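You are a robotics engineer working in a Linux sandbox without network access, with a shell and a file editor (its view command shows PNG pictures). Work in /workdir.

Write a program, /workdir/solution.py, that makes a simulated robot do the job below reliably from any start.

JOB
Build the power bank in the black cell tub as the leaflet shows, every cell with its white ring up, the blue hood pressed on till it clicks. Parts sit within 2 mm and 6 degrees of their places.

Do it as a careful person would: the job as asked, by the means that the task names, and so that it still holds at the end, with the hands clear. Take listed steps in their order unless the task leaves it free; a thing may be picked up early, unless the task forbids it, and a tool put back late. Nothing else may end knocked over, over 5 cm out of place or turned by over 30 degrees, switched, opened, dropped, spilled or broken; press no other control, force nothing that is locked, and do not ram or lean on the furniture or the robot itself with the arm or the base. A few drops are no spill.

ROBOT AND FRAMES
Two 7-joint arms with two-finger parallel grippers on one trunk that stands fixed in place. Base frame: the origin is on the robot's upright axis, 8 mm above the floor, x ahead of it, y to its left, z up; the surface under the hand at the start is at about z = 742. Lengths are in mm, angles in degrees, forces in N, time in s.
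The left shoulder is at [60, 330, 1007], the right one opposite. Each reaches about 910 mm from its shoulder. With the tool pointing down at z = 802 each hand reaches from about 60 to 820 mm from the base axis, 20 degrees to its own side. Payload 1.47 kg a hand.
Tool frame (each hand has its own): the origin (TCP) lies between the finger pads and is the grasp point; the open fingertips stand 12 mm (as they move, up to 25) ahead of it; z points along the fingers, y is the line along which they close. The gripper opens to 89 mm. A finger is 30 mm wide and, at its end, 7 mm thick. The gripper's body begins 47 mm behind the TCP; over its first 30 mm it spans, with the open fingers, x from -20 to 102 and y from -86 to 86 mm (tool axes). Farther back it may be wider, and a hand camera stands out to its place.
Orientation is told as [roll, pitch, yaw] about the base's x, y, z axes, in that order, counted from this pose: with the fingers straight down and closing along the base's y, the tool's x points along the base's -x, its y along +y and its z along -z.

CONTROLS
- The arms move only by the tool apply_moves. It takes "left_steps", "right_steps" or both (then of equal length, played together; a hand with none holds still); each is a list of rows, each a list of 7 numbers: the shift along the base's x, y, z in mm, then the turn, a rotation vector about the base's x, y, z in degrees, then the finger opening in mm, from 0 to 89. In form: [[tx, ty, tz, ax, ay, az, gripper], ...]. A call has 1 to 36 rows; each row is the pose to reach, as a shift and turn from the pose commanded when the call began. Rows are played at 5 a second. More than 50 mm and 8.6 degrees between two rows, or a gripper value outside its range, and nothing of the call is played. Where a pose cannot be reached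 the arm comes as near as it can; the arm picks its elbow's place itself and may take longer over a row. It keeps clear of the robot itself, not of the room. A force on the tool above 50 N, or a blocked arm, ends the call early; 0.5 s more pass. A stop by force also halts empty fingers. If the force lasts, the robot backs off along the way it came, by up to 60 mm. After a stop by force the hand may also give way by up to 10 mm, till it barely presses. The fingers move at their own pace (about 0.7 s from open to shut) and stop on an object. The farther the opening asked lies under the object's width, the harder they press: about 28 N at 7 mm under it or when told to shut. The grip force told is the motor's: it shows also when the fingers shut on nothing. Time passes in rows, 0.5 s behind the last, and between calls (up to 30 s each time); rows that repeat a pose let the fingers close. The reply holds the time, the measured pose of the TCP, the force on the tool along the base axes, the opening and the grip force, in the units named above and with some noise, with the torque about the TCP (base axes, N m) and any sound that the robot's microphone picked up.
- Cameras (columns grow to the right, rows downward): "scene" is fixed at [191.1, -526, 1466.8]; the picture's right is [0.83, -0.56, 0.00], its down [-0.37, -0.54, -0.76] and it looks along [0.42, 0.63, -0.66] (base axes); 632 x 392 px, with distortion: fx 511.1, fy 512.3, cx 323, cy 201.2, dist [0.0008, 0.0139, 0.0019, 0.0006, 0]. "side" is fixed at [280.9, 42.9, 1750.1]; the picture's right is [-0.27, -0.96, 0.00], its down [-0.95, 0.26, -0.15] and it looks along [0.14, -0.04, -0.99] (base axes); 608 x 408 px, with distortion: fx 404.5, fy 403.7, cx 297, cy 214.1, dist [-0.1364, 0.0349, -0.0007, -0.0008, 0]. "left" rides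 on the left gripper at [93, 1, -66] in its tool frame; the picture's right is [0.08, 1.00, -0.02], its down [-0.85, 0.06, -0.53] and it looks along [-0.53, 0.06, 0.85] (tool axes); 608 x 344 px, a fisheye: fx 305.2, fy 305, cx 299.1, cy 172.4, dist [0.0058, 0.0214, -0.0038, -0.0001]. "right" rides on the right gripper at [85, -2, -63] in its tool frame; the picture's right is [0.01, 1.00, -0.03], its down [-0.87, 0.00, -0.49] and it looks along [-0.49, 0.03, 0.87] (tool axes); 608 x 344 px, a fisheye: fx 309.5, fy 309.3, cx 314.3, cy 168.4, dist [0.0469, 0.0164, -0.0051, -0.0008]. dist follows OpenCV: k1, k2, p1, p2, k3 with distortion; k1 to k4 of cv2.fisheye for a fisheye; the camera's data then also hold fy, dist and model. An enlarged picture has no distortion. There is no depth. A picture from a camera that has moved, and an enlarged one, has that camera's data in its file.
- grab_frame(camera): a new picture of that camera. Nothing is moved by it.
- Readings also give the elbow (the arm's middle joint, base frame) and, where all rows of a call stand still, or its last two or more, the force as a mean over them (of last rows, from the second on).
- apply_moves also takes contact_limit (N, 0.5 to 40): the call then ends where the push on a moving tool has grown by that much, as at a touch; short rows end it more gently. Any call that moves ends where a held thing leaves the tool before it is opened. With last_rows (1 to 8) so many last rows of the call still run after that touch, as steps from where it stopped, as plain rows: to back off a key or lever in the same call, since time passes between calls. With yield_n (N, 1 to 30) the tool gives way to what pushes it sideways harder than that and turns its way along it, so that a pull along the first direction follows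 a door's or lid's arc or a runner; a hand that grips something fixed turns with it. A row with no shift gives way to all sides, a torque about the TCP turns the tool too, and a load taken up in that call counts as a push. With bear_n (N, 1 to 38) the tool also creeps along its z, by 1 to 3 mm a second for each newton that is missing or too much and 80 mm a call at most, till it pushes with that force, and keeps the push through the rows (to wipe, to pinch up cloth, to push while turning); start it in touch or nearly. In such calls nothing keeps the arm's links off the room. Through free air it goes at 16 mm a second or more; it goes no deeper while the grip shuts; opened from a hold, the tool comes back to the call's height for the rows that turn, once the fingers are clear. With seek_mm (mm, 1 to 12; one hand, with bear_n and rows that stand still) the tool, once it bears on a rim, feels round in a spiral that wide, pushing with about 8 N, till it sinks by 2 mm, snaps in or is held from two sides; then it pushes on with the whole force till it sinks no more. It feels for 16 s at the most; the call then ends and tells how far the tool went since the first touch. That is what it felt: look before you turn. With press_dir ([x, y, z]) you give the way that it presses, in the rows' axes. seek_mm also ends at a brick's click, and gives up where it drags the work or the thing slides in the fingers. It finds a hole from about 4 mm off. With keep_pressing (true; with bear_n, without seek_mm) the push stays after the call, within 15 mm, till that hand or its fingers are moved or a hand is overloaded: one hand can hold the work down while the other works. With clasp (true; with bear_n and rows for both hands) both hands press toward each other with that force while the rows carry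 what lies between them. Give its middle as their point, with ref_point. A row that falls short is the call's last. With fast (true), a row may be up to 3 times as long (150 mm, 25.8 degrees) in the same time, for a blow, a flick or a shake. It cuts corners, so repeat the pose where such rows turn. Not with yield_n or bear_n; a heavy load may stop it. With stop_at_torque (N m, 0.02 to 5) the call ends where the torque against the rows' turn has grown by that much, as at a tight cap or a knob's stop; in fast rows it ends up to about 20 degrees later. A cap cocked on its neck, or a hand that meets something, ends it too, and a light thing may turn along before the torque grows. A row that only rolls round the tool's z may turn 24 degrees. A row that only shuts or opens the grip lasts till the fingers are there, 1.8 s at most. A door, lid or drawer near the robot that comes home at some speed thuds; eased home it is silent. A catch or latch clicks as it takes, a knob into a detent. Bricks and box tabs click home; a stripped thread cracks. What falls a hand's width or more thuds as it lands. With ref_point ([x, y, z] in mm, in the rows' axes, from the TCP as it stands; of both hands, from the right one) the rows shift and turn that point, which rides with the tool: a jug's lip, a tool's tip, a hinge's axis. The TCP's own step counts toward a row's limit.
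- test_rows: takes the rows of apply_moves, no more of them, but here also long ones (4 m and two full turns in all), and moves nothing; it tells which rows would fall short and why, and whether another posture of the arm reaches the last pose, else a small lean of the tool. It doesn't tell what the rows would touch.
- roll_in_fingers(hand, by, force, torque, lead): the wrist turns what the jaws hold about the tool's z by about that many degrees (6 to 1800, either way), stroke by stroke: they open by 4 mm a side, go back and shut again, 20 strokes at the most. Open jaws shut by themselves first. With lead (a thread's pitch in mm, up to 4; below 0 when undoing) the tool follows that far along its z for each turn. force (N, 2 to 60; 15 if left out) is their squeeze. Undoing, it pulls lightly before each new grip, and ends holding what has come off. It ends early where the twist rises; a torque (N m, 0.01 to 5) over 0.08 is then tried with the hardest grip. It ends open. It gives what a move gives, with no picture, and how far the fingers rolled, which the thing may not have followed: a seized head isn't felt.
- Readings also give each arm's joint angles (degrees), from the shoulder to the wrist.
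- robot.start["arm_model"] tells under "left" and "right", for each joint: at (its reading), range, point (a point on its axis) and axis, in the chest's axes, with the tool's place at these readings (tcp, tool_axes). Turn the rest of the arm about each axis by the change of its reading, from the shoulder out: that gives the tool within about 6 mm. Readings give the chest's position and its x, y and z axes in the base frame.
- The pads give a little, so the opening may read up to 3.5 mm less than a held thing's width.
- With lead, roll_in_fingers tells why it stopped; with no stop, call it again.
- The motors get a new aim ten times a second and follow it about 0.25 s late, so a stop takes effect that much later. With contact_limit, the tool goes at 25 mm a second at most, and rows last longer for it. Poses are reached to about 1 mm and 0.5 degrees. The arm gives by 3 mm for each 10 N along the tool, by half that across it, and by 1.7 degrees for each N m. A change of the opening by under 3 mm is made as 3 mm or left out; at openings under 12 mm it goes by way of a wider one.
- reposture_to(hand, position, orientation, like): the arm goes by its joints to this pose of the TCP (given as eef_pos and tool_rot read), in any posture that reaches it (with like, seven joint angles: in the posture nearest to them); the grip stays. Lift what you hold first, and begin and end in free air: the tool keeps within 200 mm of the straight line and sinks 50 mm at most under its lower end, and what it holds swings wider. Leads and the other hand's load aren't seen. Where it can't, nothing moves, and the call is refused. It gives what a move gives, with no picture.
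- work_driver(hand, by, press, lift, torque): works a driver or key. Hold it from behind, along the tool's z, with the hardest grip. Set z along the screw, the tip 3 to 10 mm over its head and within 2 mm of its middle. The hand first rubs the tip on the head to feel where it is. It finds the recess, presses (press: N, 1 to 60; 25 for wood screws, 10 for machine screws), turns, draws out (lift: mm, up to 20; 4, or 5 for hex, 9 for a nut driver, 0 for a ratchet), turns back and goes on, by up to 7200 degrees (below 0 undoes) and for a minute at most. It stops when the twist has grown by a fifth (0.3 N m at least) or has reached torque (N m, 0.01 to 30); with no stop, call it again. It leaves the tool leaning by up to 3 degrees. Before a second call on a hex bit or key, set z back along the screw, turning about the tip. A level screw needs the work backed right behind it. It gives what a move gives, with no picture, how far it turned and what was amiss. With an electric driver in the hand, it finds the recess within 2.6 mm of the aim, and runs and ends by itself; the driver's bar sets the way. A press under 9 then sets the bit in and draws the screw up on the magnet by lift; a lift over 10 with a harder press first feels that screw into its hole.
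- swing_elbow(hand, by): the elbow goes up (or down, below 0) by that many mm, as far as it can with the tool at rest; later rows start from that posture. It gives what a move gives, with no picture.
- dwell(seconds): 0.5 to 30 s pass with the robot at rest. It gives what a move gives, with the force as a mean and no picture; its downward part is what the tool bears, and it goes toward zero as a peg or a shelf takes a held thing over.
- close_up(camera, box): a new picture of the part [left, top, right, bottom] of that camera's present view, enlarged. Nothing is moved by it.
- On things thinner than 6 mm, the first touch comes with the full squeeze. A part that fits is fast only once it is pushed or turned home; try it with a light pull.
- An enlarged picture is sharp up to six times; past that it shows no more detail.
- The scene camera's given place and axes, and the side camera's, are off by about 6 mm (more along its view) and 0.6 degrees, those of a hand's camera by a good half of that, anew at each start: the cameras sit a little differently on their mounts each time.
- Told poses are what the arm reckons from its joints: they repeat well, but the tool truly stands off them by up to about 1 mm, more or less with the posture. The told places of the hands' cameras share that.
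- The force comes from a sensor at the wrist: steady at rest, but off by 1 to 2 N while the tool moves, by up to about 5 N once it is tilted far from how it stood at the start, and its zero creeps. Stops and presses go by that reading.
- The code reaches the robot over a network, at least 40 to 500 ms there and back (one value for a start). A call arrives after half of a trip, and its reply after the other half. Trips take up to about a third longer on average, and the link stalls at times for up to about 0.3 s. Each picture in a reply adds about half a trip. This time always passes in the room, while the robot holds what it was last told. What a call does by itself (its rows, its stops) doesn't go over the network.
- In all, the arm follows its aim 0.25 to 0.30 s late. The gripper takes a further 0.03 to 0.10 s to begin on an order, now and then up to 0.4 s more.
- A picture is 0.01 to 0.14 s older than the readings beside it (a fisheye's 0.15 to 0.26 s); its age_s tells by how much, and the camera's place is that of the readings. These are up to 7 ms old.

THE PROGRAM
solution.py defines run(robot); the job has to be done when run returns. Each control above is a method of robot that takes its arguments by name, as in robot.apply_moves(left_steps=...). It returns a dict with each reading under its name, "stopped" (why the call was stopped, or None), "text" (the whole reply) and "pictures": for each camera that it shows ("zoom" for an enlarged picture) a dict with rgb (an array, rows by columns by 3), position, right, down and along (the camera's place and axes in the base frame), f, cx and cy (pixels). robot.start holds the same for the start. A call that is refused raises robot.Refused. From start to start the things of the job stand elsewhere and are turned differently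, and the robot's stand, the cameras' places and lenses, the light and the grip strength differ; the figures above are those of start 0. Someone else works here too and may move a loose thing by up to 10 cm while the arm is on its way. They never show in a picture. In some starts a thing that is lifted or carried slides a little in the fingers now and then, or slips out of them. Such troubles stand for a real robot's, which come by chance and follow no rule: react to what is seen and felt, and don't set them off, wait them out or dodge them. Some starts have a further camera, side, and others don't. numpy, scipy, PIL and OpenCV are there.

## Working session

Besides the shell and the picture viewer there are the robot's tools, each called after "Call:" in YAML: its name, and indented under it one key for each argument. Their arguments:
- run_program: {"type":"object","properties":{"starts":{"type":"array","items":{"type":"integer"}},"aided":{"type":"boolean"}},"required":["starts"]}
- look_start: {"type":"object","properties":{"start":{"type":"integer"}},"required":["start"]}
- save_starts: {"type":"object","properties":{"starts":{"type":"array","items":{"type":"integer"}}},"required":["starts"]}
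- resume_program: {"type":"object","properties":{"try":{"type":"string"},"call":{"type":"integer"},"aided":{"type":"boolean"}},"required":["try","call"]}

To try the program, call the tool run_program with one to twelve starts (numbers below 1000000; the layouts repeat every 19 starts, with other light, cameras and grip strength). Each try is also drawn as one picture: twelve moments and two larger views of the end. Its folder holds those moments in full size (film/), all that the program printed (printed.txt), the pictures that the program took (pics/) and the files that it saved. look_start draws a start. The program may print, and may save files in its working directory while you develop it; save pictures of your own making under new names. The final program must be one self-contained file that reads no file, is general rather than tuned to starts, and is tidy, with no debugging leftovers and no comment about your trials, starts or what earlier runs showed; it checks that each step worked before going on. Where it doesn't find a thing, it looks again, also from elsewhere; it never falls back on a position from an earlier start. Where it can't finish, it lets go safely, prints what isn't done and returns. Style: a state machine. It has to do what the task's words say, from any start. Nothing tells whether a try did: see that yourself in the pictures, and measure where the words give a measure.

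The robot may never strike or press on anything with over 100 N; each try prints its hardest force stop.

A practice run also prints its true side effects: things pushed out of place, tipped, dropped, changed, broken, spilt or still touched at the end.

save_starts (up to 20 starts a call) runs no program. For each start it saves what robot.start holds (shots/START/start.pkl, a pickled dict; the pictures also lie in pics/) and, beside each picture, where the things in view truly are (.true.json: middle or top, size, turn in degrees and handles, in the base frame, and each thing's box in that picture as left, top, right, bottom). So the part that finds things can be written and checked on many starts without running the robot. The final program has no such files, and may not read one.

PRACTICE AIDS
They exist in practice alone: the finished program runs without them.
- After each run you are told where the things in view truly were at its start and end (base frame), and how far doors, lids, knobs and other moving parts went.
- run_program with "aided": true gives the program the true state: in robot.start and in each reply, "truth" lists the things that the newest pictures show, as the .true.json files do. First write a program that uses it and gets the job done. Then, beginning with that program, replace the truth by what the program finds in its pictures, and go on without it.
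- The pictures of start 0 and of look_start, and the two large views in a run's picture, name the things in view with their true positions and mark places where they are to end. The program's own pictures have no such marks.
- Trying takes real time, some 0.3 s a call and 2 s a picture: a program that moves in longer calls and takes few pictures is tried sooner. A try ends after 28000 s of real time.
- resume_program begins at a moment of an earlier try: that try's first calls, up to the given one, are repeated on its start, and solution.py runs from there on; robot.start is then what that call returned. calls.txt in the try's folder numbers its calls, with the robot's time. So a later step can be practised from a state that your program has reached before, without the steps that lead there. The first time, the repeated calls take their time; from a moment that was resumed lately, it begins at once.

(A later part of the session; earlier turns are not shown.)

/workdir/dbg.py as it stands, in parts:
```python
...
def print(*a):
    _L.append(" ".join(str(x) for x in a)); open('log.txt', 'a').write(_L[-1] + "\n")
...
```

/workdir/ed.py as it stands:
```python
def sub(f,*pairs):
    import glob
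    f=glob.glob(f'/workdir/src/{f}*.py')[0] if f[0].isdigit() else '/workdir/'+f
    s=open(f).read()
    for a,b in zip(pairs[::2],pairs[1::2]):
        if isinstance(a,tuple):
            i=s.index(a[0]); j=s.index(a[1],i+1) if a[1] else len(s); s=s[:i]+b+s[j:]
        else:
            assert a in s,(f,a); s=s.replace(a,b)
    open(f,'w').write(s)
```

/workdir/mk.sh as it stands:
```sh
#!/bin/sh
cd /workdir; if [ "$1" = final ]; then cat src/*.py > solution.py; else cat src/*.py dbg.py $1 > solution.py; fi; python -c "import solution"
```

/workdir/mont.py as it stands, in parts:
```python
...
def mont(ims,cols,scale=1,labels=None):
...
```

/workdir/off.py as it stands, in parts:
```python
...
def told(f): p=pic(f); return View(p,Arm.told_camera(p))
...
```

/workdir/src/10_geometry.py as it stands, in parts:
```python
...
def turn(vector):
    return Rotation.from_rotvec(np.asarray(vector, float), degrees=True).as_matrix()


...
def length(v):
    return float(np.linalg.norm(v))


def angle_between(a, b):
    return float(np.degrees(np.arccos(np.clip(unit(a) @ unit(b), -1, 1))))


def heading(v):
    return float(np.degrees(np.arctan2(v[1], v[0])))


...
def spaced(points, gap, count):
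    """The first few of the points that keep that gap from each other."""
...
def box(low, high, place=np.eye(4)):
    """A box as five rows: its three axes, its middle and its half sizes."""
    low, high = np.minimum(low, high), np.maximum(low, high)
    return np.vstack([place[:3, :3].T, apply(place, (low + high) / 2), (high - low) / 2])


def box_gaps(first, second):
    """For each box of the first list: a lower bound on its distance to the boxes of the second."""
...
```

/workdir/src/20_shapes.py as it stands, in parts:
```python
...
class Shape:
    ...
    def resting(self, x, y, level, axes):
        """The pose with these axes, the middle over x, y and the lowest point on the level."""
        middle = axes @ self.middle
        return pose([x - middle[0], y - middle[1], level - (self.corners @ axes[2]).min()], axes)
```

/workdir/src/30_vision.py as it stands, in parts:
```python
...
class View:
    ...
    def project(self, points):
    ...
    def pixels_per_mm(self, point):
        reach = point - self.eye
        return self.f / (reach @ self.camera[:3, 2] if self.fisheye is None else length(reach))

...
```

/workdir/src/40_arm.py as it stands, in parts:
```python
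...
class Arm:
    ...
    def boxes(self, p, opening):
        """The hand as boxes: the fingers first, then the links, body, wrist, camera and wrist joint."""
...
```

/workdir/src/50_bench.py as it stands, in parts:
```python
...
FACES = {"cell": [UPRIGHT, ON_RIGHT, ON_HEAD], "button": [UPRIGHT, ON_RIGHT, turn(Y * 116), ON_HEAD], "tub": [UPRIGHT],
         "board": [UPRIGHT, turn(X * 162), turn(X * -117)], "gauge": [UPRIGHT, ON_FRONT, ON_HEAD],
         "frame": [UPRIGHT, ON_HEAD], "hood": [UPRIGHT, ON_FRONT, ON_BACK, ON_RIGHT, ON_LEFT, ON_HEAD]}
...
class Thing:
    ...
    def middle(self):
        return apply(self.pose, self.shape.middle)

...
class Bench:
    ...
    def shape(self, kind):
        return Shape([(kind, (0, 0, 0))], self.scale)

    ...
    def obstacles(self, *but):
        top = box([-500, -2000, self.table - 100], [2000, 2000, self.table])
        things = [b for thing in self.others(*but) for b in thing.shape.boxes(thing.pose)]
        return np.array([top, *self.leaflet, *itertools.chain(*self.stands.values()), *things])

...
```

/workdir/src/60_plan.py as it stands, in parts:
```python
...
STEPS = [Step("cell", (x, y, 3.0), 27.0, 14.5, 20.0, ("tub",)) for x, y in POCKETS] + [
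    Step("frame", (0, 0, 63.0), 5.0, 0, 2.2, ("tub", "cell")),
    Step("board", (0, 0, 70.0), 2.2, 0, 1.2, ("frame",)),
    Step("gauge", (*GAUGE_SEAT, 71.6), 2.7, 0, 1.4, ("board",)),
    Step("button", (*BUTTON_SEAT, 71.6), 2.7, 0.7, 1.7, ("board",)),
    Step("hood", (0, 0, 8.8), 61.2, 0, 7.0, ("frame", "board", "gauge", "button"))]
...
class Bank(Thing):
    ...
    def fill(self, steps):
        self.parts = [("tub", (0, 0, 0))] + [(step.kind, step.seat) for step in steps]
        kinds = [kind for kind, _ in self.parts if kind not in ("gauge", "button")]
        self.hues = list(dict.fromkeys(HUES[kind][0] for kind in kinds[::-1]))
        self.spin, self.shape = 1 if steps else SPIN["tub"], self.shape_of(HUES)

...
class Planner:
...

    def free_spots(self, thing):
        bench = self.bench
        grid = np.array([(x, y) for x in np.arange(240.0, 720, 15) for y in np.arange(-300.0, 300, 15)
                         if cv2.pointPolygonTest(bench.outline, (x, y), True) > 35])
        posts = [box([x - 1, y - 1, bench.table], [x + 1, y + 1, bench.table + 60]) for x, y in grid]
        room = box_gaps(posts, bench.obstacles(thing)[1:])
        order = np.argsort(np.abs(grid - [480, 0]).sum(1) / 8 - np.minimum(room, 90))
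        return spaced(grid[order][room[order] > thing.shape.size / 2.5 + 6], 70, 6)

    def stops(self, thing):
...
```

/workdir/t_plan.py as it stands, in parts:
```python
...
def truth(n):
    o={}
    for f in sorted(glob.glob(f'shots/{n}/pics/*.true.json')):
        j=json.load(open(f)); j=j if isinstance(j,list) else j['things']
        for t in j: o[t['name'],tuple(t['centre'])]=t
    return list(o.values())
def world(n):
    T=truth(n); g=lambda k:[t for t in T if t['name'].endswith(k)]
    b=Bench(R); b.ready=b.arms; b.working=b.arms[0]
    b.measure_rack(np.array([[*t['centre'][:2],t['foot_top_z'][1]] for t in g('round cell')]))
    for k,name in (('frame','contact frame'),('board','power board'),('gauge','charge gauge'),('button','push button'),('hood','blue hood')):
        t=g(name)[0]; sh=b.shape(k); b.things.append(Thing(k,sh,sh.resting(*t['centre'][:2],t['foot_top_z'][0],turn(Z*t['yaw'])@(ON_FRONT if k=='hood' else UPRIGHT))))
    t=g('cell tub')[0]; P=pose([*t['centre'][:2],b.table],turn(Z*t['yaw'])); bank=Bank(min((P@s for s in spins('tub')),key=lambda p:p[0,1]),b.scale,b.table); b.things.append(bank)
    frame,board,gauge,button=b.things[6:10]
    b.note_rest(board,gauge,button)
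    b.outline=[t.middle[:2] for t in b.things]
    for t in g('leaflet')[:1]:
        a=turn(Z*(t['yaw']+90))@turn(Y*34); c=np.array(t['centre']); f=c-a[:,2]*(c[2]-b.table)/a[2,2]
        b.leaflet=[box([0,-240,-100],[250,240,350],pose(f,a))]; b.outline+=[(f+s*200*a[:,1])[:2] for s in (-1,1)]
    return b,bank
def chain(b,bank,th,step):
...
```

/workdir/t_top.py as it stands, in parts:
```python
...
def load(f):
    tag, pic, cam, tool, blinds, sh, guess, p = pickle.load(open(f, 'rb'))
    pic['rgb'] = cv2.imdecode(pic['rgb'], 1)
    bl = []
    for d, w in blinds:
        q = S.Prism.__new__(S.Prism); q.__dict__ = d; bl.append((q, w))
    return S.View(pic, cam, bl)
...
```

View /workdir/m.png

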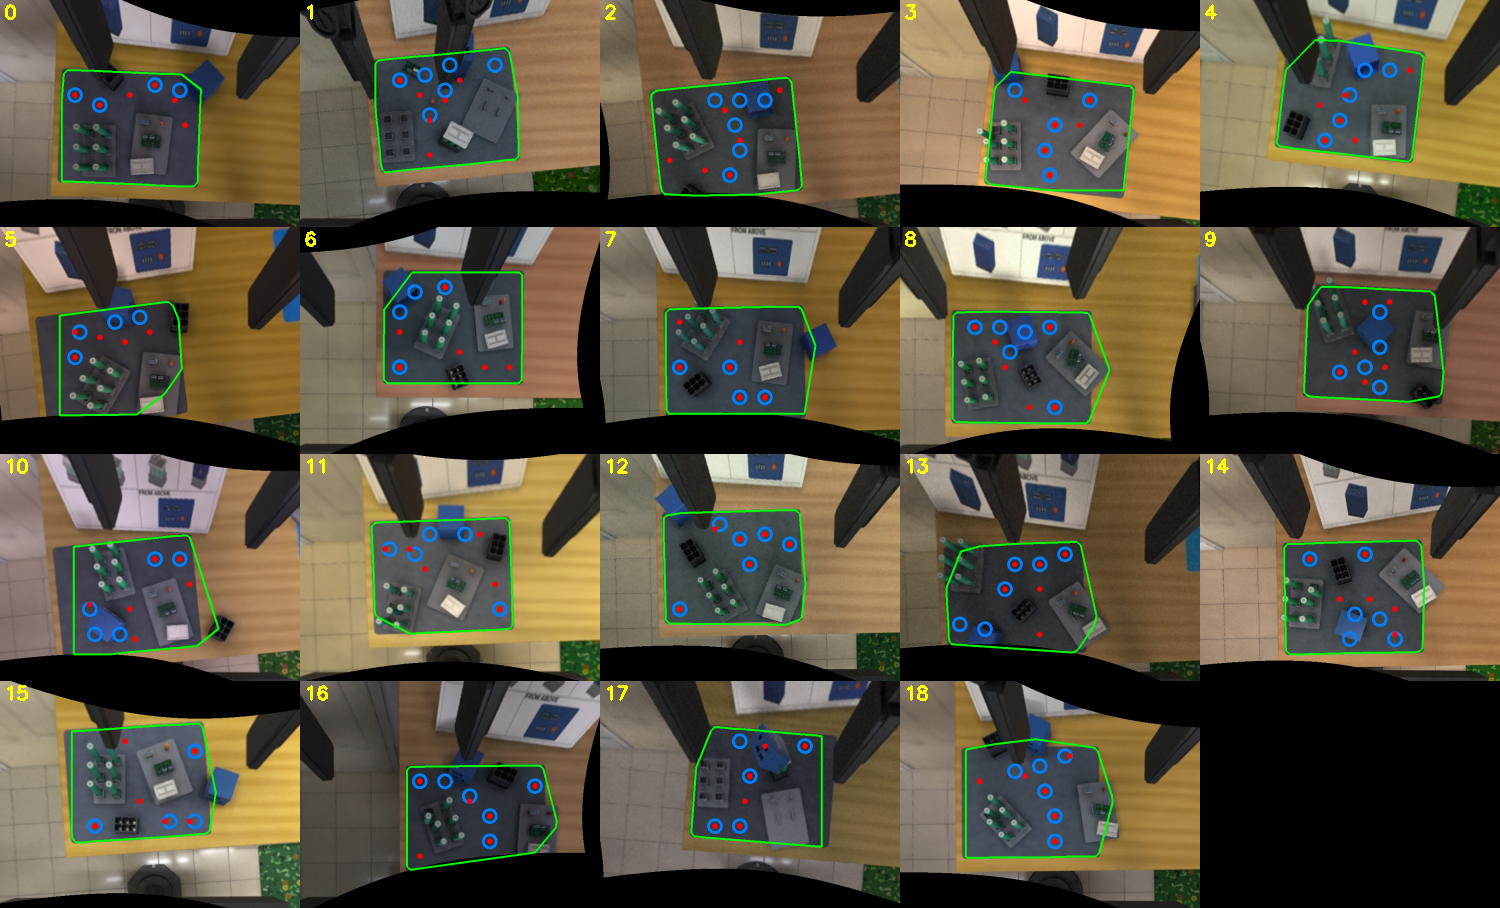

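```bash
cd /workdir && python - <<'E'
from ed import sub
sub('60', '''        grid = np.array([(x, y) for x in np.arange(240.0, 720, 15) for y in np.arange(-300.0, 300, 15)
                         if cv2.pointPolygonTest(bench.outline, (x, y), True) > 35])
        posts = [box([x - 1, y - 1, bench.table], [x + 1, y + 1, bench.table + 60]) for x, y in grid]
        room = box_gaps(posts, bench.obstacles(thing)[1:])
        order = np.argsort(np.abs(grid - [480, 0]).sum(1) / 8 - np.minimum(room, 90))
        return spaced(grid[order][room[order] > thing.shape.size / 2.5 + 6], 70, 6)
''', '''        grid = np.array(list(itertools.product(np.arange(240.0, 720, 15), np.arange(-300.0, 300, 15))))
        inside = np.array([cv2.pointPolygonTest(bench.outline, (x, y), True) for x, y in grid])
        posts = [box([x - 1, y - 1, bench.table], [x + 1, y + 1, bench.table + 60]) for x, y in grid]
        room = box_gaps(posts, bench.obstacles(thing)[1:])
        free = (inside > 35) & (room > thing.shape.size / 2.5 + 6)
        order = np.argsort(np.abs(grid - [480, 0]).sum(1) / 8 - np.minimum(room, inside + 15).clip(max=90))
        return spaced(grid[order][free[order]], 70, 6)
''', '''    def free_spots(self, thing):
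''', '''    def free_spots(self, thing):
        """Places with room for the thing, away from the table's edge; the best first."""
''')
s = open('t_plan.py').read()
s = s.replace("b.outline=[t.middle[:2] for t in b.things]", "b.outline=pickle.load(open(f'shots/{n}/outline.pkl','rb'))").replace("; b.outline+=[(f+s*200*a[:,1])[:2] for s in (-1,1)]", "")
open('t_plan.py','w').write(s)
E
cat > t_plan2.py <<'E'
from t_plan import *
rng=np.random.default_rng(1)
for n in map(int,sys.argv[1:]):
    b,bank=world(n); o=[]; t0=time.time()
    for i,step in enumerate(STEPS):
        th=min([t for t in b.things if t.kind==step.kind],key=lambda t:length(t.middle-bank.middle)); home=th.middle
        if i in (2, 10):
            r=[chain(b,bank,th,step)]
            for face in FACES[th.kind][1:3]:
                for _ in range(100):
                    xy=(home+(bank.middle-home)*rng.random()+rng.normal(0,30,3))[:2]
                    th.pose=th.shape.resting(*xy,b.table,turn(Z*rng.random()*360)@face)
                    if box_gaps(th.shape.boxes(th.pose),b.obstacles(th)[1:]).min()>1: break
                gap=box_gaps(th.shape.boxes(th.pose),b.obstacles(th)[1:]).min(); r.append(chain(b,bank,th,step).replace('X','X%.0f'%gap))
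            o.append(step.kind[:2]+':'+','.join(r))
        b.things.remove(th); bank.fill(STEPS[:i+1])
    print(n,*o,'%.0fs'%(time.time()-t0),flush=True)
E
(timeout 560 python t_plan2.py 0 1 2 3 4 5 6 7 8 9 > /tmp/a.txt 2>&1 &  timeout 560 python t_plan2.py 10 11 12 13 14 15 16 17 18 > /tmp/b.txt 2>&1; wait); cat /tmp/a.txt /tmp/b.txt
```

```text
0 ce:0,10,410 ho:10,10,210 99s
1 ce:0,210,410 ho:10,210,210 134s
2 ce:0,510,410 ho:10,10,10 136s
3 ce:0,410,410 ho:10,10,10 143s
10 ce:0,10,410 ho:10,10,10 111s
11 ce:0,110,410 ho:10,P10,210 133s
12 ce:0,210,410 ho:210,10,10 125s
13 ce:0,10,410 ho:10,10,10 118s
```

```bash
cd /workdir && ./mk.sh final && awk 'length>120' solution.py; md5sum solution.py; wc -l solution.py; python -m pyflakes solution.py 2>&1 | head; cp -r src old/src_054
```

```text
6d457191821b6b97ebc30a15a122eea3  solution.py
1969 solution.py
python3.13: No module named pyflakes
```

Call:
run_program:
  starts: [166,167,168,169,170,171,172,173,174,175,176,177]

```text
start 166: the program ran to its end; ended at 926 s after 643 calls; force stops 0; side effects: none; picture: runs/054_start166/film.png
truly, at the start (base frame, mm): black cell tub middle [484.0, -5.0, 774.0], turned 17.0 degrees; green round cell middle [346.0, 128.0, 797.0], turned -152.0 degrees; green round cell middle [342.0, 81.0, 797.0], turned 153.0 degrees; green round cell middle [392.0, 125.0, 797.0], turned -157.0 degrees; green round cell middle [389.0, 78.0, 797.0], turned 119.0 degrees; green round cell middle [439.0, 121.0, 797.0], turned 161.0 degrees; green round cell middle [415.0, 60.0, 797.0], turned 1.0 degrees; white contact frame middle [411.0, -246.0, 770.0], turned -59.0 degrees; power board middle [458.0, -208.0, 778.0], turned 128.0 degrees; charge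 gauge middle [481.0, -155.0, 776.0], turned -43.0 degrees; orange push button middle [518.0, -190.0, 778.0], turned 15.0 degrees; blue hood middle [325.0, -39.0, 783.0], turned -18.0 degrees; grey cell rack middle [391.0, 101.0, 769.0], turned -94.0 degrees; grey board rest middle [459.0, -214.0, 766.0], turned -43.0 degrees
truly, at the end (base frame, mm): black cell tub middle [485.0, -7.0, 774.0], turned 17.0 degrees; green round cell middle [506.0, -11.0, 794.0], turned 161.0 degrees; green round cell middle [488.0, -16.0, 794.0], turned 157.0 degrees; green round cell middle [468.0, -22.0, 794.0], turned 131.0 degrees; green round cell middle [501.0, 8.0, 794.0], turned 51.0 degrees; green round cell middle [482.0, 3.0, 794.0], turned 90.0 degrees; green round cell middle [463.0, -4.0, 794.0], turned -40.0 degrees; white contact frame middle [485.0, -7.0, 825.0], turned -163.0 degrees; power board middle [485.0, -8.0, 833.0], turned 16.0 degrees; charge gauge middle [478.0, -18.0, 833.0], turned 16.0 degrees; orange push button middle [502.0, -10.0, 835.0], turned 91.0 degrees; blue hood middle [485.0, -7.0, 803.0], turned 17.0 degrees
Setback: the cell slipped out of the fingers
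Setback: the cell slipped out of the fingers
The power bank is built.

start 167: the program ran to its end; ended at 800 s after 516 calls; force stops 0; side effects: none; picture: runs/054_start167/film.png
truly, at the start (base frame, mm): black cell tub middle [401.0, 38.0, 773.0], turned 87.0 degrees; green round cell middle [493.0, 114.0, 796.0], turned 78.0 degrees; green round cell middle [493.0, 67.0, 796.0], turned 146.0 degrees; green round cell middle [540.0, 114.0, 796.0], turned 115.0 degrees; green round cell middle [539.0, 67.0, 796.0], turned 25.0 degrees; green round cell middle [586.0, 114.0, 796.0], turned 121.0 degrees; green round cell middle [586.0, 67.0, 796.0], turned -85.0 degrees; white contact frame middle [504.0, -74.0, 770.0], turned 109.0 degrees; power board middle [567.0, -70.0, 778.0], turned 110.0 degrees; charge gauge middle [606.0, -28.0, 776.0], turned -70.0 degrees; orange push button middle [625.0, -78.0, 779.0], turned -12.0 degrees; blue hood middle [506.0, -228.0, 782.0], turned -109.0 degrees; grey board rest middle [561.0, -72.0, 766.0], turned -70.0 degrees; grey cell rack middle [539.0, 91.0, 769.0], turned -90.0 degrees
truly, at the end (base frame, mm): black cell tub middle [404.0, 40.0, 773.0], turned 86.0 degrees; green round cell middle [394.0, 40.0, 793.0], turned 75.0 degrees; green round cell middle [393.0, 21.0, 793.0], turned 143.0 degrees; green round cell middle [412.0, 20.0, 793.0], turned 122.0 degrees; green round cell middle [395.0, 61.0, 793.0], turned 24.0 degrees; green round cell middle [415.0, 59.0, 793.0], turned 136.0 degrees; green round cell middle [414.0, 40.0, 793.0], turned -166.0 degrees; white contact frame middle [404.0, 40.0, 824.0], turned 86.0 degrees; power board middle [404.0, 40.0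, 833.0], turned 86.0 degrees; charge gauge middle [412.0, 29.0, 833.0], turned -94.0 degrees; orange push button middle [412.0, 55.0, 835.0], turned 135.0 degrees; blue hood middle [404.0, 40.0, 803.0], turned 86.0 degrees
The power bank is built.

start 168: the program ran to its end; ended at 835 s after 471 calls; force stops 0; side effects: none; picture: runs/054_start168/film.png
truly, at the start (base frame, mm): black cell tub middle [546.0, -180.0, 772.0], turned 66.0 degrees; green round cell middle [352.0, 1.0, 794.0], turned 82.0 degrees; green round cell middle [367.0, -43.0, 794.0], turned -144.0 degrees; green round cell middle [396.0, 15.0, 794.0], turned 157.0 degrees; green round cell middle [411.0, -29.0, 794.0], turned -66.0 degrees; green round cell middle [416.0, 39.0, 794.0], turned 116.0 degrees; green round cell middle [455.0, -14.0, 794.0], turned 61.0 degrees; white contact frame middle [326.0, -285.0, 768.0], turned 86.0 degrees; power board middle [385.0, -289.0, 777.0], turned -94.0 degrees; charge gauge middle [439.0, -268.0, 775.0], turned -94.0 degrees; orange push button middle [435.0, -320.0, 777.0], turned -120.0 degrees; blue hood middle [570.0, -67.0, 781.0], turned -118.0 degrees; grey cell rack middle [404.0, -7.0, 767.0], turned -71.0 degrees; grey board rest middle [380.0, -289.0, 764.0], turned -94.0 degrees
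truly, at the end (base frame, mm): black cell tub middle [548.0, -180.0, 771.0], turned 66.0 degrees; green round cell middle [565.0, -166.0, 791.0], turned -3.0 degrees; green round cell middle [547.0, -158.0, 791.0], turned 98.0 degrees; green round cell middle [548.0, -202.0, 791.0], turned 78.0 degrees; green round cell middle [539.0, -176.0, 791.0], turned -147.0 degrees; green round cell middle [557.0, -184.0, 791.0], turned 58.0 degrees; green round cell middle [531.0, -194.0, 791.0], turned 11.0 degrees; white contact frame middle [548.0, -180.0, 822.0], turned 66.0 degrees; power board middle [548.0, -180.0, 831.0], turned 66.0 degrees; charge gauge middle [551.0, -193.0, 830.0], turned -114.0 degrees; orange push button middle [560.0, -169.0, 833.0], turned 33.0 degrees; blue hood middle [548.0, -180.0, 801.0], turned 66.0 degrees; grey board rest middle [380.0, -289.0, 764.0], turned -94.0 degrees
The power bank is built.

start 169: the program ran to its end; ended at 912 s after 515 calls; force stops 0; side effects: none; picture: runs/054_start169/film.png
truly, at the start (base frame, mm): black cell tub middle [577.0, -113.0, 765.0], turned 23.0 degrees; green round cell middle [489.0, 100.0, 787.0], turned -52.0 degrees; green round cell middle [487.0, 54.0, 787.0], turned 102.0 degrees; green round cell middle [536.0, 98.0, 787.0], turned -140.0 degrees; green round cell middle [534.0, 52.0, 787.0], turned -180.0 degrees; green round cell middle [582.0, 96.0, 787.0], turned -146.0 degrees; green round cell middle [580.0, 50.0, 787.0], turned 68.0 degrees; white contact frame middle [365.0, -149.0, 761.0], turned -79.0 degrees; power board middle [432.0, -137.0, 769.0], turned -80.0 degrees; charge gauge middle [479.0, -103.0, 767.0], turned -80.0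 degrees; orange push button middle [488.0, -156.0, 770.0], turned 68.0 degrees; blue hood middle [659.0, 10.0, 774.0], turned -24.0 degrees; grey board rest middle [427.0, -138.0, 757.0], turned -80.0 degrees; grey cell rack middle [535.0, 75.0, 760.0], turned -92.0 degrees; leaflet middle [854.0, -200.0, 886.0], turned -86.0 degrees
truly, at the end (base frame, mm): black cell tub middle [578.0, -113.0, 765.0], turned 23.0 degrees; green round cell middle [600.0, -114.0, 784.0], turned -177.0 degrees; green round cell middle [592.0, -96.0, 784.0], turned -58.0 degrees; green round cell middle [582.0, -122.0, 784.0], turned 145.0 degrees; green round cell middle [574.0, -104.0, 784.0], turned 114.0 degrees; green round cell middle [564.0, -130.0, 784.0], turned 147.0 degrees; green round cell middle [556.0, -112.0, 784.0], turned 3.0 degrees; white contact frame middle [578.0, -113.0, 815.0], turned 24.0 degrees; power board middle [578.0, -113.0, 824.0], turned 23.0 degrees; charge gauge middle [573.0, -125.0, 823.0], turned -157.0 degrees; orange push button middle [595.0, -113.0, 826.0], turned -178.0 degrees; blue hood middle [578.0, -113.0, 794.0], turned 23.0 degrees
The power bank is built.

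start 170: the program ran to its end; ended at 931 s after 619 calls; force stops 0; side effects: none; picture: runs/054_start170/film.png
truly, at the start (base frame, mm): black cell tub middle [651.0, 132.0, 756.0], turned -61.0 degrees; green round cell middle [375.0, 93.0, 778.0], turned -105.0 degrees; green round cell middle [406.0, 60.0, 778.0], turned -55.0 degrees; green round cell middle [408.0, 123.0, 778.0], turned -106.0 degrees; green round cell middle [438.0, 91.0, 778.0], turned -62.0 degrees; green round cell middle [436.0, 130.0, 778.0], turned -134.0 degrees; green round cell middle [470.0, 121.0, 778.0], turned 179.0 degrees; white contact frame middle [401.0, -197.0, 753.0], turned -99.0 degrees; power board middle [455.0, -183.0, 761.0], turned 80.0 degrees; charge gauge middle [511.0, -140.0, 759.0], turned -81.0 degrees; orange push button middle [518.0, -187.0, 762.0], turned -105.0 degrees; blue hood middle [666.0, 13.0, 765.0], turned -115.0 degrees; grey cell rack middle [423.0, 107.0, 751.0], turned -47.0 degrees; grey board rest middle [455.0, -172.0, 749.0], turned -81.0 degrees
truly, at the end (base frame, mm): black cell tub middle [654.0, 132.0, 756.0], turned -61.0 degrees; green round cell middle [653.0, 153.0, 775.0], turned -52.0 degrees; green round cell middle [662.0, 136.0, 775.0], turned 38.0 degrees; green round cell middle [671.0, 120.0, 775.0], turned -106.0 degrees; green round cell middle [636.0, 143.0, 775.0], turned -4.0 degrees; green round cell middle [645.0, 127.0, 775.0], turned -94.0 degrees; green round cell middle [654.0, 110.0, 775.0], turned -162.0 degrees; white contact frame middle [654.0, 132.0, 805.0], turned -61.0 degrees; power board middle [653.0, 131.0, 813.0], turned 119.0 degrees; charge gauge middle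 [664.0, 127.0, 812.0], turned -61.0 degrees; orange push button middle [652.0, 147.0, 814.0], turned 137.0 degrees; blue hood middle [654.0, 132.0, 784.0], turned 119.0 degrees
truly, parts that move: light switch rocker turns from -7 (shut) to 7 (open) degrees: 7 at the start, 7 to 7 on the way, 7 at the end
Setback: the cell slipped out of the fingers
Setback: the frame slipped out of the fingers
The power bank is built.

start 171: the program ran to its end; ended at 822 s after 510 calls; force stops 0; side effects: none; picture: runs/054_start171/film.png
truly, at the start (base frame, mm): black cell tub middle [608.0, 87.0, 757.0], turned 49.0 degrees; green round cell middle [342.0, 144.0, 781.0], turned -13.0 degrees; green round cell middle [341.0, 95.0, 781.0], turned -177.0 degrees; green round cell middle [391.0, 143.0, 781.0], turned 111.0 degrees; green round cell middle [390.0, 94.0, 781.0], turned 145.0 degrees; green round cell middle [439.0, 142.0, 781.0], turned -88.0 degrees; green round cell middle [439.0, 93.0, 781.0], turned 118.0 degrees; white contact frame middle [344.0, -8.0, 753.0], turned 93.0 degrees; power board middle [416.0, -35.0, 761.0], turned -97.0 degrees; charge gauge middle [471.0, -18.0, 759.0], turned -97.0 degrees; orange push button middle [465.0, -67.0, 762.0], turned 152.0 degrees; blue hood middle [572.0, -183.0, 767.0], turned 43.0 degrees; grey cell rack middle [390.0, 119.0, 752.0], turned -91.0 degrees; grey board rest middle [410.0, -34.0, 749.0], turned -97.0 degrees
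truly, at the end (base frame, mm): black cell tub middle [610.0, 85.0, 757.0], turned 49.0 degrees; green round cell middle [632.0, 93.0, 778.0], turned -32.0 degrees; green round cell middle [618.0, 78.0, 778.0], turned -123.0 degrees; green round cell middle [604.0, 62.0, 778.0], turned 66.0 degrees; green round cell middle [616.0, 107.0, 778.0], turned 106.0 degrees; green round cell middle [602.0, 92.0, 778.0], turned -126.0 degrees; green round cell middle [589.0, 76.0, 778.0], turned 83.0 degrees; white contact frame middle [610.0, 84.0, 811.0], turned 49.0 degrees; power board middle [610.0, 84.0, 820.0], turned 49.0 degrees; charge gauge middle [610.0, 70.0, 819.0], turned -131.0 degrees; orange push button middle [626.0, 92.0, 822.0], turned 147.0 degrees; blue hood middle [610.0, 85.0, 788.0], turned 49.0 degrees
Setback: the hood lies another way round
The power bank is built.

start 172: the program ran to its end; ended at 859 s after 575 calls; force stops 0; side effects: none; picture: runs/054_start172/film.png
truly, at the start (base frame, mm): black cell tub middle [416.0, -33.0, 758.0], turned 63.0 degrees; green round cell middle [380.0, 147.0, 781.0], turned 29.0 degrees; green round cell middle [383.0, 99.0, 781.0], turned 118.0 degrees; green round cell middle [427.0, 150.0, 781.0], turned -97.0 degrees; green round cell middle [430.0, 103.0, 781.0], turned 174.0 degrees; green round cell middle [474.0, 153.0, 781.0], turned 91.0 degrees; green round cell middle [477.0, 106.0, 781.0], turned -61.0 degrees; white contact frame middle [462.0, -110.0, 753.0], turned 70.0 degrees; power board middle [510.0, -149.0, 762.0], turned -115.0 degrees; charge gauge middle [565.0, -147.0, 760.0], turned -115.0 degrees; orange push button middle [542.0, -195.0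, 762.0], turned -115.0 degrees; blue hood middle [662.0, 3.0, 767.0], turned -149.0 degrees; grey board rest middle [505.0, -147.0, 749.0], turned -115.0 degrees; grey cell rack middle [428.0, 126.0, 753.0], turned -86.0 degrees; leaflet middle [851.0, -69.0, 882.0], turned -81.0 degrees
truly, at the end (base frame, mm): black cell tub middle [420.0, -29.0, 758.0], turned 64.0 degrees; green round cell middle [429.0, -33.0, 778.0], turned -59.0 degrees; green round cell middle [411.0, -24.0, 778.0], turned 10.0 degrees; green round cell middle [419.0, -51.0, 778.0], turned -127.0 degrees; green round cell middle [402.0, -43.0, 778.0], turned 53.0 degrees; green round cell middle [438.0, -15.0, 778.0], turned 6.0 degrees; green round cell middle [419.0, -6.0, 778.0], turned -170.0 degrees; white contact frame middle [420.0, -28.0, 810.0], turned 64.0 degrees; power board middle [420.0, -28.0, 818.0], turned 64.0 degrees; charge gauge middle [423.0, -41.0, 818.0], turned -116.0 degrees; orange push button middle [433.0, -18.0, 820.0], turned 9.0 degrees; blue hood middle [420.0, -29.0, 788.0], turned 64.0 degrees
Setback: the hood isn't where it was
Setback: the hood lies another way round
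The power bank is built.

start 173: the program ran to its end; ended at 711 s after 475 calls; force stops 0; side effects: none; picture: runs/054_start173/film.png
truly, at the start (base frame, mm): black cell tub middle [254.0, 133.0, 771.0], turned 54.0 degrees; green round cell middle [393.0, 144.0, 794.0], turned 27.0 degrees; green round cell middle [414.0, 103.0, 794.0], turned -86.0 degrees; green round cell middle [434.0, 165.0, 794.0], turned -124.0 degrees; green round cell middle [455.0, 124.0, 794.0], turned 16.0 degrees; green round cell middle [476.0, 186.0, 794.0], turned 144.0 degrees; green round cell middle [497.0, 145.0, 794.0], turned 19.0 degrees; white contact frame middle [302.0, -85.0, 768.0], turned 98.0 degrees; power board middle [368.0, -108.0, 776.0], turned -91.0 degrees; charge gauge middle [423.0, -85.0, 774.0], turned -91.0 degrees; orange push button middle [422.0, -136.0, 777.0], turned -70.0 degrees; blue hood middle [524.0, -54.0, 780.0], turned 103.0 degrees; grey cell rack middle [445.0, 145.0, 767.0], turned -63.0 degrees; grey board rest middle [362.0, -108.0, 764.0], turned -91.0 degrees
truly, at the end (base frame, mm): black cell tub middle [256.0, 130.0, 771.0], turned 49.0 degrees; green round cell middle [236.0, 121.0, 791.0], turned -76.0 degrees; green round cell middle [249.0, 136.0, 791.0], turned -159.0 degrees; green round cell middle [262.0, 151.0, 791.0], turned 133.0 degrees; green round cell middle [251.0, 109.0, 791.0], turned -51.0 degrees; green round cell middle [263.0, 123.0, 791.0], turned 17.0 degrees; green round cell middle [277.0, 138.0, 791.0], turned -77.0 degrees; white contact frame middle [256.0, 130.0, 822.0], turned -131.0 degrees; power board middle [256.0, 130.0, 830.0], turned 49.0 degrees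; charge gauge middle [256.0, 118.0, 830.0], turned 49.0 degrees; orange push button middle [271.0, 138.0, 832.0], turned 38.0 degrees; blue hood middle [256.0, 130.0, 800.0], turned 49.0 degrees
The power bank is built.

start 174: the program ran to its end; ended at 784 s after 500 calls; force stops 0; side effects: none; picture: runs/054_start174/film.png
truly, at the start (base frame, mm): black cell tub middle [575.0, -55.0, 757.0], turned 81.0 degrees; green round cell middle [358.0, 124.0, 779.0], turned 77.0 degrees; green round cell middle [358.0, 78.0, 779.0], turned -110.0 degrees; green round cell middle [403.0, 124.0, 779.0], turned -80.0 degrees; green round cell middle [404.0, 78.0, 779.0], turned 122.0 degrees; green round cell middle [429.0, 139.0, 779.0], turned 102.0 degrees; green round cell middle [449.0, 79.0, 779.0], turned 176.0 degrees; white contact frame middle [368.0, -152.0, 753.0], turned 60.0 degrees; power board middle [413.0, -194.0, 761.0], turned 151.0 degrees; charge gauge middle [469.0, -213.0, 759.0], turned -133.0 degrees; orange push button middle [434.0, -251.0, 761.0], turned -45.0 degrees; blue hood middle [625.0, 87.0, 766.0], turned 10.0 degrees; grey cell rack middle [403.0, 101.0, 752.0], turned -90.0 degrees; grey board rest middle [409.0, -190.0, 749.0], turned -133.0 degrees; leaflet middle [762.0, -135.0, 872.0], turned -98.0 degrees
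truly, at the end (base frame, mm): black cell tub middle [574.0, -55.0, 757.0], turned 83.0 degrees; green round cell middle [586.0, -37.0, 777.0], turned 93.0 degrees; green round cell middle [584.0, -56.0, 777.0], turned -13.0 degrees; green round cell middle [582.0, -75.0, 777.0], turned -85.0 degrees; green round cell middle [565.0, -54.0, 777.0], turned 118.0 degrees; green round cell middle [567.0, -35.0, 777.0], turned 78.0 degrees; green round cell middle [563.0, -73.0, 777.0], turned 159.0 degrees; white contact frame middle [574.0, -55.0, 807.0], turned 84.0 degrees; power board middle [574.0, -55.0, 815.0], turned 83.0 degrees; charge gauge middle [581.0, -65.0, 815.0], turned -97.0 degrees; orange push button middle [582.0, -41.0, 817.0], turned -53.0 degrees; blue hood middle [574.0, -55.0, 786.0], turned 83.0 degrees; grey parts rest middle [523.0, -704.0, 749.0], turned -65.0 degrees
The power bank is built.

start 175: the program ran to its end; ended at 920 s after 580 calls; force stops 0; side effects: none; picture: runs/054_start175/film.png
truly, at the start (base frame, mm): black cell tub middle [467.0, 130.0, 774.0], turned 158.0 degrees; green round cell middle [625.0, 99.0, 798.0], turned 140.0 degrees; green round cell middle [613.0, 52.0, 798.0], turned -107.0 degrees; green round cell middle [672.0, 87.0, 798.0], turned -163.0 degrees; green round cell middle [660.0, 40.0, 798.0], turned 33.0 degrees; green round cell middle [720.0, 75.0, 798.0], turned -162.0 degrees; green round cell middle [708.0, 28.0, 798.0], turned -32.0 degrees; white contact frame middle [403.0, -127.0, 769.0], turned 92.0 degrees; power board middle [459.0, -148.0, 777.0], turned 85.0 degrees; charge gauge middle [507.0, -118.0, 775.0], turned -91.0 degrees; orange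 push button middle [506.0, -166.0, 777.0], turned 65.0 degrees; blue hood middle [654.0, -63.0, 784.0], turned 110.0 degrees; grey board rest middle [452.0, -140.0, 765.0], turned -91.0 degrees
truly, at the end (base frame, mm): black cell tub middle [468.0, 130.0, 774.0], turned 158.0 degrees; green round cell middle [484.0, 113.0, 795.0], turned -145.0 degrees; green round cell middle [464.0, 121.0, 795.0], turned -33.0 degrees; green round cell middle [445.0, 128.0, 795.0], turned -102.0 degrees; green round cell middle [491.0, 132.0, 795.0], turned 102.0 degrees; green round cell middle [452.0, 148.0, 795.0], turned -33.0 degrees; green round cell middle [471.0, 140.0, 795.0], turned 95.0 degrees; white contact frame middle [468.0, 130.0, 828.0], turned 158.0 degrees; power board middle [467.0, 130.0, 837.0], turned 158.0 degrees; charge gauge middle [480.0, 134.0, 837.0], turned 158.0 degrees; orange push button middle [455.0, 142.0, 839.0], turned 8.0 degrees; blue hood middle [468.0, 130.0, 805.0], turned 158.0 degrees
The power bank is built.

start 176: the program ran to its end; ended at 954 s after 507 calls; force stops 0; side effects: none; picture: runs/054_start176/film.png
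truly, at the start (base frame, mm): black cell tub middle [564.0, -116.0, 759.0], turned 177.0 degrees; green round cell middle [341.0, 152.0, 783.0], turned 160.0 degrees; green round cell middle [316.0, 110.0, 783.0], turned 158.0 degrees; green round cell middle [383.0, 128.0, 783.0], turned 67.0 degrees; green round cell middle [359.0, 85.0, 783.0], turned -126.0 degrees; green round cell middle [426.0, 104.0, 783.0], turned -162.0 degrees; green round cell middle [401.0, 61.0, 783.0], turned 138.0 degrees; white contact frame middle [315.0, -35.0, 754.0], turned 96.0 degrees; power board middle [382.0, -58.0, 762.0], turned -96.0 degrees; charge gauge middle [439.0, -38.0, 761.0], turned -96.0 degrees; orange push button middle [433.0, -91.0, 763.0], turned 62.0 degrees; blue hood middle [593.0, 59.0, 768.0], turned -8.0 degrees; grey cell rack middle [371.0, 107.0, 754.0], turned -120.0 degrees; grey board rest middle [376.0, -57.0, 750.0], turned -96.0 degrees
truly, at the end (base frame, mm): black cell tub middle [563.0, -116.0, 759.0], turned 176.0 degrees; green round cell middle [543.0, -104.0, 780.0], turned -172.0 degrees; green round cell middle [564.0, -106.0, 780.0], turned -171.0 degrees; green round cell middle [585.0, -106.0, 780.0], turned -170.0 degrees; green round cell middle [542.0, -124.0, 780.0], turned -107.0 degrees; green round cell middle [563.0, -126.0, 780.0], turned -39.0 degrees; green round cell middle [583.0, -128.0, 780.0], turned 163.0 degrees; white contact frame middle [564.0, -116.0, 812.0], turned 176.0 degrees; power board middle [564.0, -116.0, 821.0], turned 176.0 degrees; charge gauge middle [575.0, -108.0, 821.0], turned -4.0 degrees; orange push button middle [548.0, -108.0, 823.0], turned -58.0 degrees; blue hood middle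 [563.0, -116.0, 790.0], turned 176.0 degrees
Setback: the hood isn't where it was
The power bank is built.

start 177: the program ran to its end; ended at 1113 s after 665 calls; force stops 0; side effects: none; picture: runs/054_start177/film.png
truly, at the start (base frame, mm): black cell tub middle [386.0, -47.0, 756.0], turned 22.0 degrees; green round cell middle [489.0, 51.0, 778.0], turned 169.0 degrees; green round cell middle [471.0, 9.0, 779.0], turned -57.0 degrees; green round cell middle [531.0, 33.0, 778.0], turned -90.0 degrees; green round cell middle [513.0, -9.0, 778.0], turned 143.0 degrees; green round cell middle [573.0, 15.0, 778.0], turned -49.0 degrees; green round cell middle [555.0, -27.0, 778.0], turned -17.0 degrees; white contact frame middle [496.0, -159.0, 752.0], turned 106.0 degrees; power board middle [552.0, -153.0, 760.0], turned 101.0 degrees; charge gauge middle [599.0, -125.0, 759.0], turned -84.0 degrees; orange push button middle [603.0, -173.0, 761.0], turned -102.0 degrees; blue hood middle [625.0, 117.0, 765.0], turned 126.0 degrees; grey cell rack middle [522.0, 12.0, 751.0], turned -113.0 degrees; grey board rest middle [547.0, -154.0, 748.0], turned -84.0 degrees; leaflet middle [838.0, -60.0, 879.0], turned -96.0 degrees
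truly, at the end (base frame, mm): black cell tub middle [387.0, -48.0, 756.0], turned 21.0 degrees; green round cell middle [402.0, -32.0, 776.0], turned 127.0 degrees; green round cell middle [366.0, -46.0, 776.0], turned -103.0 degrees; green round cell middle [372.0, -64.0, 776.0], turned -123.0 degrees; green round cell middle [384.0, -39.0, 776.0], turned 98.0 degrees; green round cell middle [409.0, -49.0, 776.0], turned -147.0 degrees; green round cell middle [391.0, -56.0, 776.0], turned 12.0 degrees; white contact frame middle [387.0, -47.0, 806.0], turned -159.0 degrees; power board middle [388.0, -47.0, 814.0], turned 21.0 degrees; charge gauge middle [381.0, -58.0, 814.0], turned 21.0 degrees; orange push button middle [404.0, -48.0, 816.0], turned -17.0 degrees; blue hood middle [387.0, -48.0, 785.0], turned 21.0 degrees
Setback: the cell slipped out of the fingers
Setback: the board slipped out of the fingers
Setback: the board slipped out of the fingers
The power bank is built.
```

```bash
cd /workdir && cat summ.py | head -40; ls runs/054_start170 runs/054_start170/film
```

```text
import json,pickle,glob,numpy as np
for s in range(19):
    d=pickle.load(open(f'shots/{s}/start.pkl','rb'))
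    T={}
    for f in glob.glob(f'shots/{s}/pics/*.true.json'):
        for t in json.load(open(f))['things']:
            T[(t['name'],tuple(t['centre']))]=t
    print(s,d['left_eef_pos'],d['right_eef_pos'],d['right_tool_rot'],np.round(d['pictures']['scene']['position']))
    o=[]
    for k,t in sorted(T.items()):
        if 'round cell' in t['name']: o.append((t['tilt'])); sz=t['size'],t['foot_top_z']; continue
        print('   ',t['name'].split()[-1],*[int(v) for v in t['centre']],'|',*[int(v) for v in t['size']],'|',int(t['yaw']),t['tilt'],end=';')
    print('\n   cells',o,sz)
print(d.keys()); print(d['text']); print(d['arm_model'])
runs/054_start170:
calls.txt
film
film.png
pics
printed.txt
solution.py

runs/054_start170/film:
00_0s.png
01_39s.png
02_73s.png
03_114s.png
04_165s.png
05_231s.png
06_288s.png
07_403s.png
08_558s.png
09_695s.png
10_816s.png
11_931s.png
```

View /workdir/runs/054_start170/film.png

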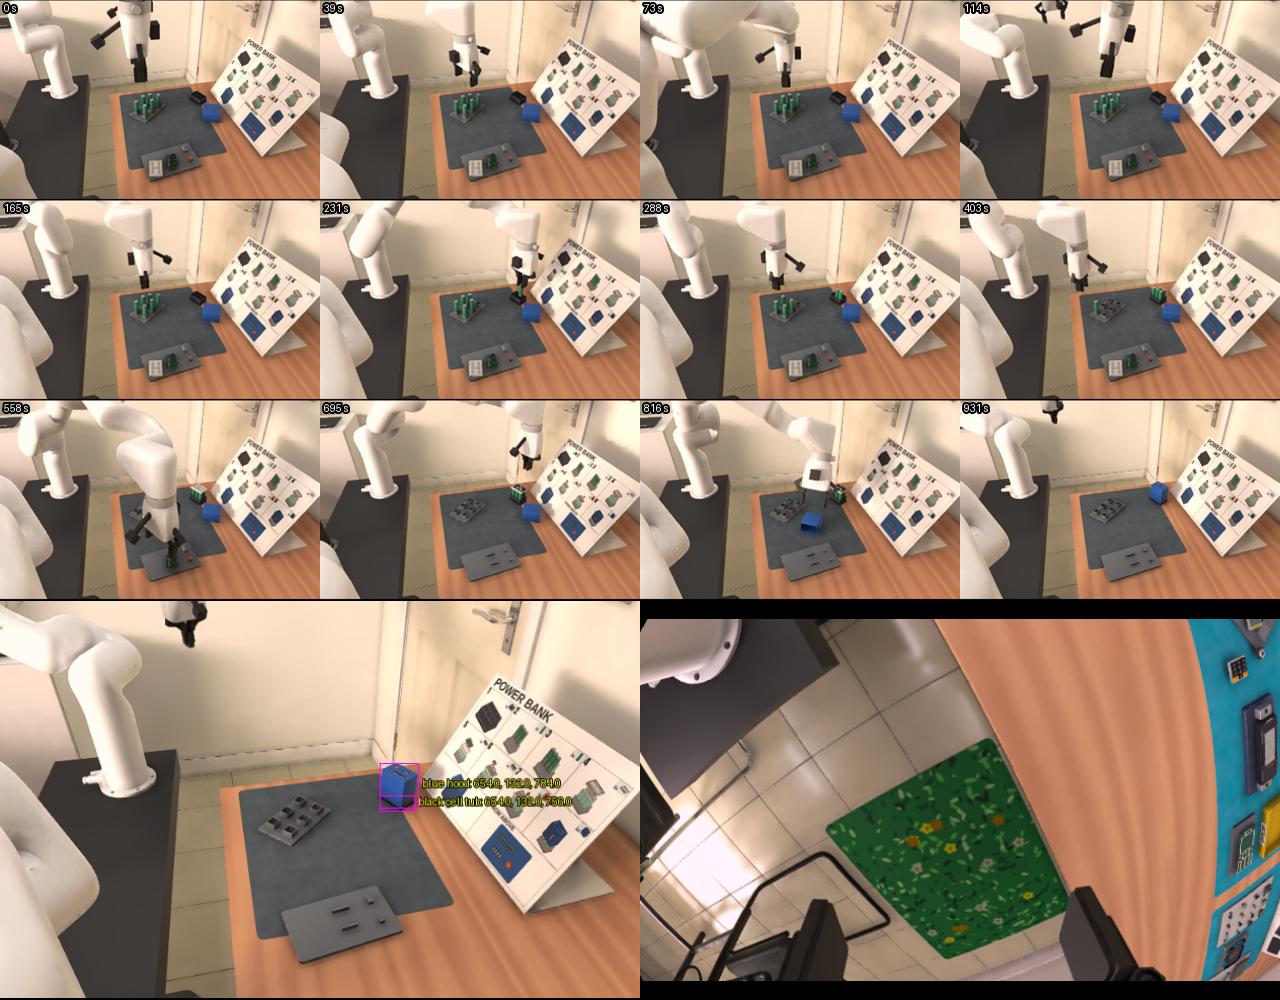

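```bash
cd /workdir && python - <<'E'
import json,glob
for s in range(19):
    T={}
    for f in glob.glob(f'shots/{s}/pics/*.true.json'):
        for t in json.load(open(f))['things']: T[t['name']]=t
    t=T['black cell tub']; print(s,t['yaw'],end=' | ')
print(t)
E
grep -n "close_up" runs/054_start170/calls.txt | sed -n 20,50p | cut -c1-140; ls runs/054_start170/pics | head -120 | grep png | tr '\n' ' '
```

```text
0 49.0 | 1 63.0 | 2 54.0 | 3 81.0 | 4 158.0 | 5 177.0 | 6 22.0 | 7 128.0 | 8 -152.0 | 9 -135.0 | 10 -29.0 | 11 167.0 | 12 -150.0 | 13 134.0 | 14 17.0 | 15 87.0 | 16 66.0 | 17 23.0 | 18 -61.0 | {'name': 'black cell tub', 'centre': [651.0, 132.0, 756.0], 'size': [64.0, 45.0, 28.0], 'yaw': -61.0, 'tilt': 0, 'foot_top_z': [742.0, 770.0], 'box': [185, 196, 235, 238]}
75:75 91.3 s close_up
78:78 93.8 s close_up
81:81 96.5 s close_up
84:84 100.1 s close_up
102:102 129.4 s close_up
103:103 129.6 s close_up
104:104 129.7 s close_up
105:105 129.9 s close_up
106:106 130.1 s close_up
107:107 130.2 s close_up
108:108 130.6 s close_up
109:109 132.0 s close_up
110:110 132.7 s close_up
111:111 133.2 s close_up
112:112 133.7 s close_up
113:113 134.2 s close_up
114:114 134.8 s close_up
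115:115 135.5 s close_up
116:116 136.8 s close_up
117:117 137.9 s close_up
118:118 139.4 s close_up
119:119 140.2 s close_up
127:127 153.2 s close_up
128:128 153.4 s close_up
129:129 153.6 s close_up
130:130 153.7 s close_up
131:131 153.9 s close_up
132:132 154.1 s close_up
133:133 154.4 s close_up
139:139 165.5 s close_up
141:141 168.2 s close_up
000_left.png 000_right.png 000_scene.png 000_side.png 008_left.png 009_zoom.png 013_zoom.png 016_zoom.png 019_zoom.png 023_zoom.png 027_zoom.png 030_zoom.png 034_zoom.png 037_zoom.png 041_zoom.png 044_zoom.png 048_zoom.png 051_zoom.png 066_zoom.png 072_zoom.png 075_zoom.png 079_zoom.png 082_zoom.png 086_zoom.png 089_zoom.png 093_zoom.png 096_zoom.png 100_zoom.png 109_right.png 117_left.png 121_left.png 122_zoom.png 123_zoom.png 124_zoom.png 125_zoom.png 126_zoom.png 127_zoom.png 128_zoom.png 129_zoom.png 130_zoom.png 131_zoom.png 132_zoom.png 133_zoom.png 134_zoom.png 135_zoom.png 136_zoom.png 138_zoom.png 139_zoom.png 140_zoom.png 148_right.png 150_zoom.png 151_zoom.png 152_zoom.png 153_zoom.png 154_zoom.png 155_zoom.png 156_zoom.png 157_right.png 163_zoom.png 165_zoom.png 
```

```bash
cd /workdir && cat > t_tubsym.py <<'E'
from t_plan import *
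ims=[];labs=[];cand=[]
for d in sorted(glob.glob('runs/05[14]_start*')):
    n=int(d.split('start')[1])%19
    t=[t for t in truth(n) if t['name']=='black cell tub'][0]; c=np.array(t['centre']); k=0
    for f in sorted(glob.glob(d+'/pics/*_zoom.png')):
        j=json.load(open(f[:-4]+'.json')); e=np.array(j['position']); r=c-e
        if length(r)>290: continue
        v=told(f); p=v.project(c)
        if length(p-v.extent/2)<60 and v.pixels_per_mm(c)>3:
            az=(heading(-r)-t['yaw'])%360; el=90-angle_between(-r,Z)
            cand.append((az,el,f)); k+=1
            if k>=2: break
cand.sort()
print([(int(a),int(e)) for a,e,_ in cand])
for az in range(0,360,30):
    a,e,f=min(cand,key=lambda c:abs((c[0]-az+180)%360-180)+c[1]/2)
    im=cv2.imread(f); ims.append((255*(im/255)**.5).astype(np.uint8)); labs.append(f'az{a:.0f} el{e:.0f}')
cv2.imwrite('m.png',mont(ims,4,.75,labs))
E
python t_tubsym.py
```

```text
[(46, 59), (57, 78), (72, 63), (73, 64), (78, 62), (79, 62), (79, 64), (83, 80), (85, 80), (129, 77), (232, 78), (235, 80), (235, 80), (236, 78), (237, 78), (238, 77), (247, 79), (251, 64), (252, 63), (253, 62), (253, 65), (253, 63), (253, 63), (254, 64), (254, 65), (254, 63), (255, 65), (255, 64), (256, 64), (256, 62), (256, 63), (257, 63), (257, 65), (259, 65), (265, 67), (266, 68), (266, 67), (267, 67), (268, 68), (268, 70), (269, 67), (270, 69), (271, 67), (271, 68), (273, 69), (278, 77), (279, 82), (285, 67)]
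```

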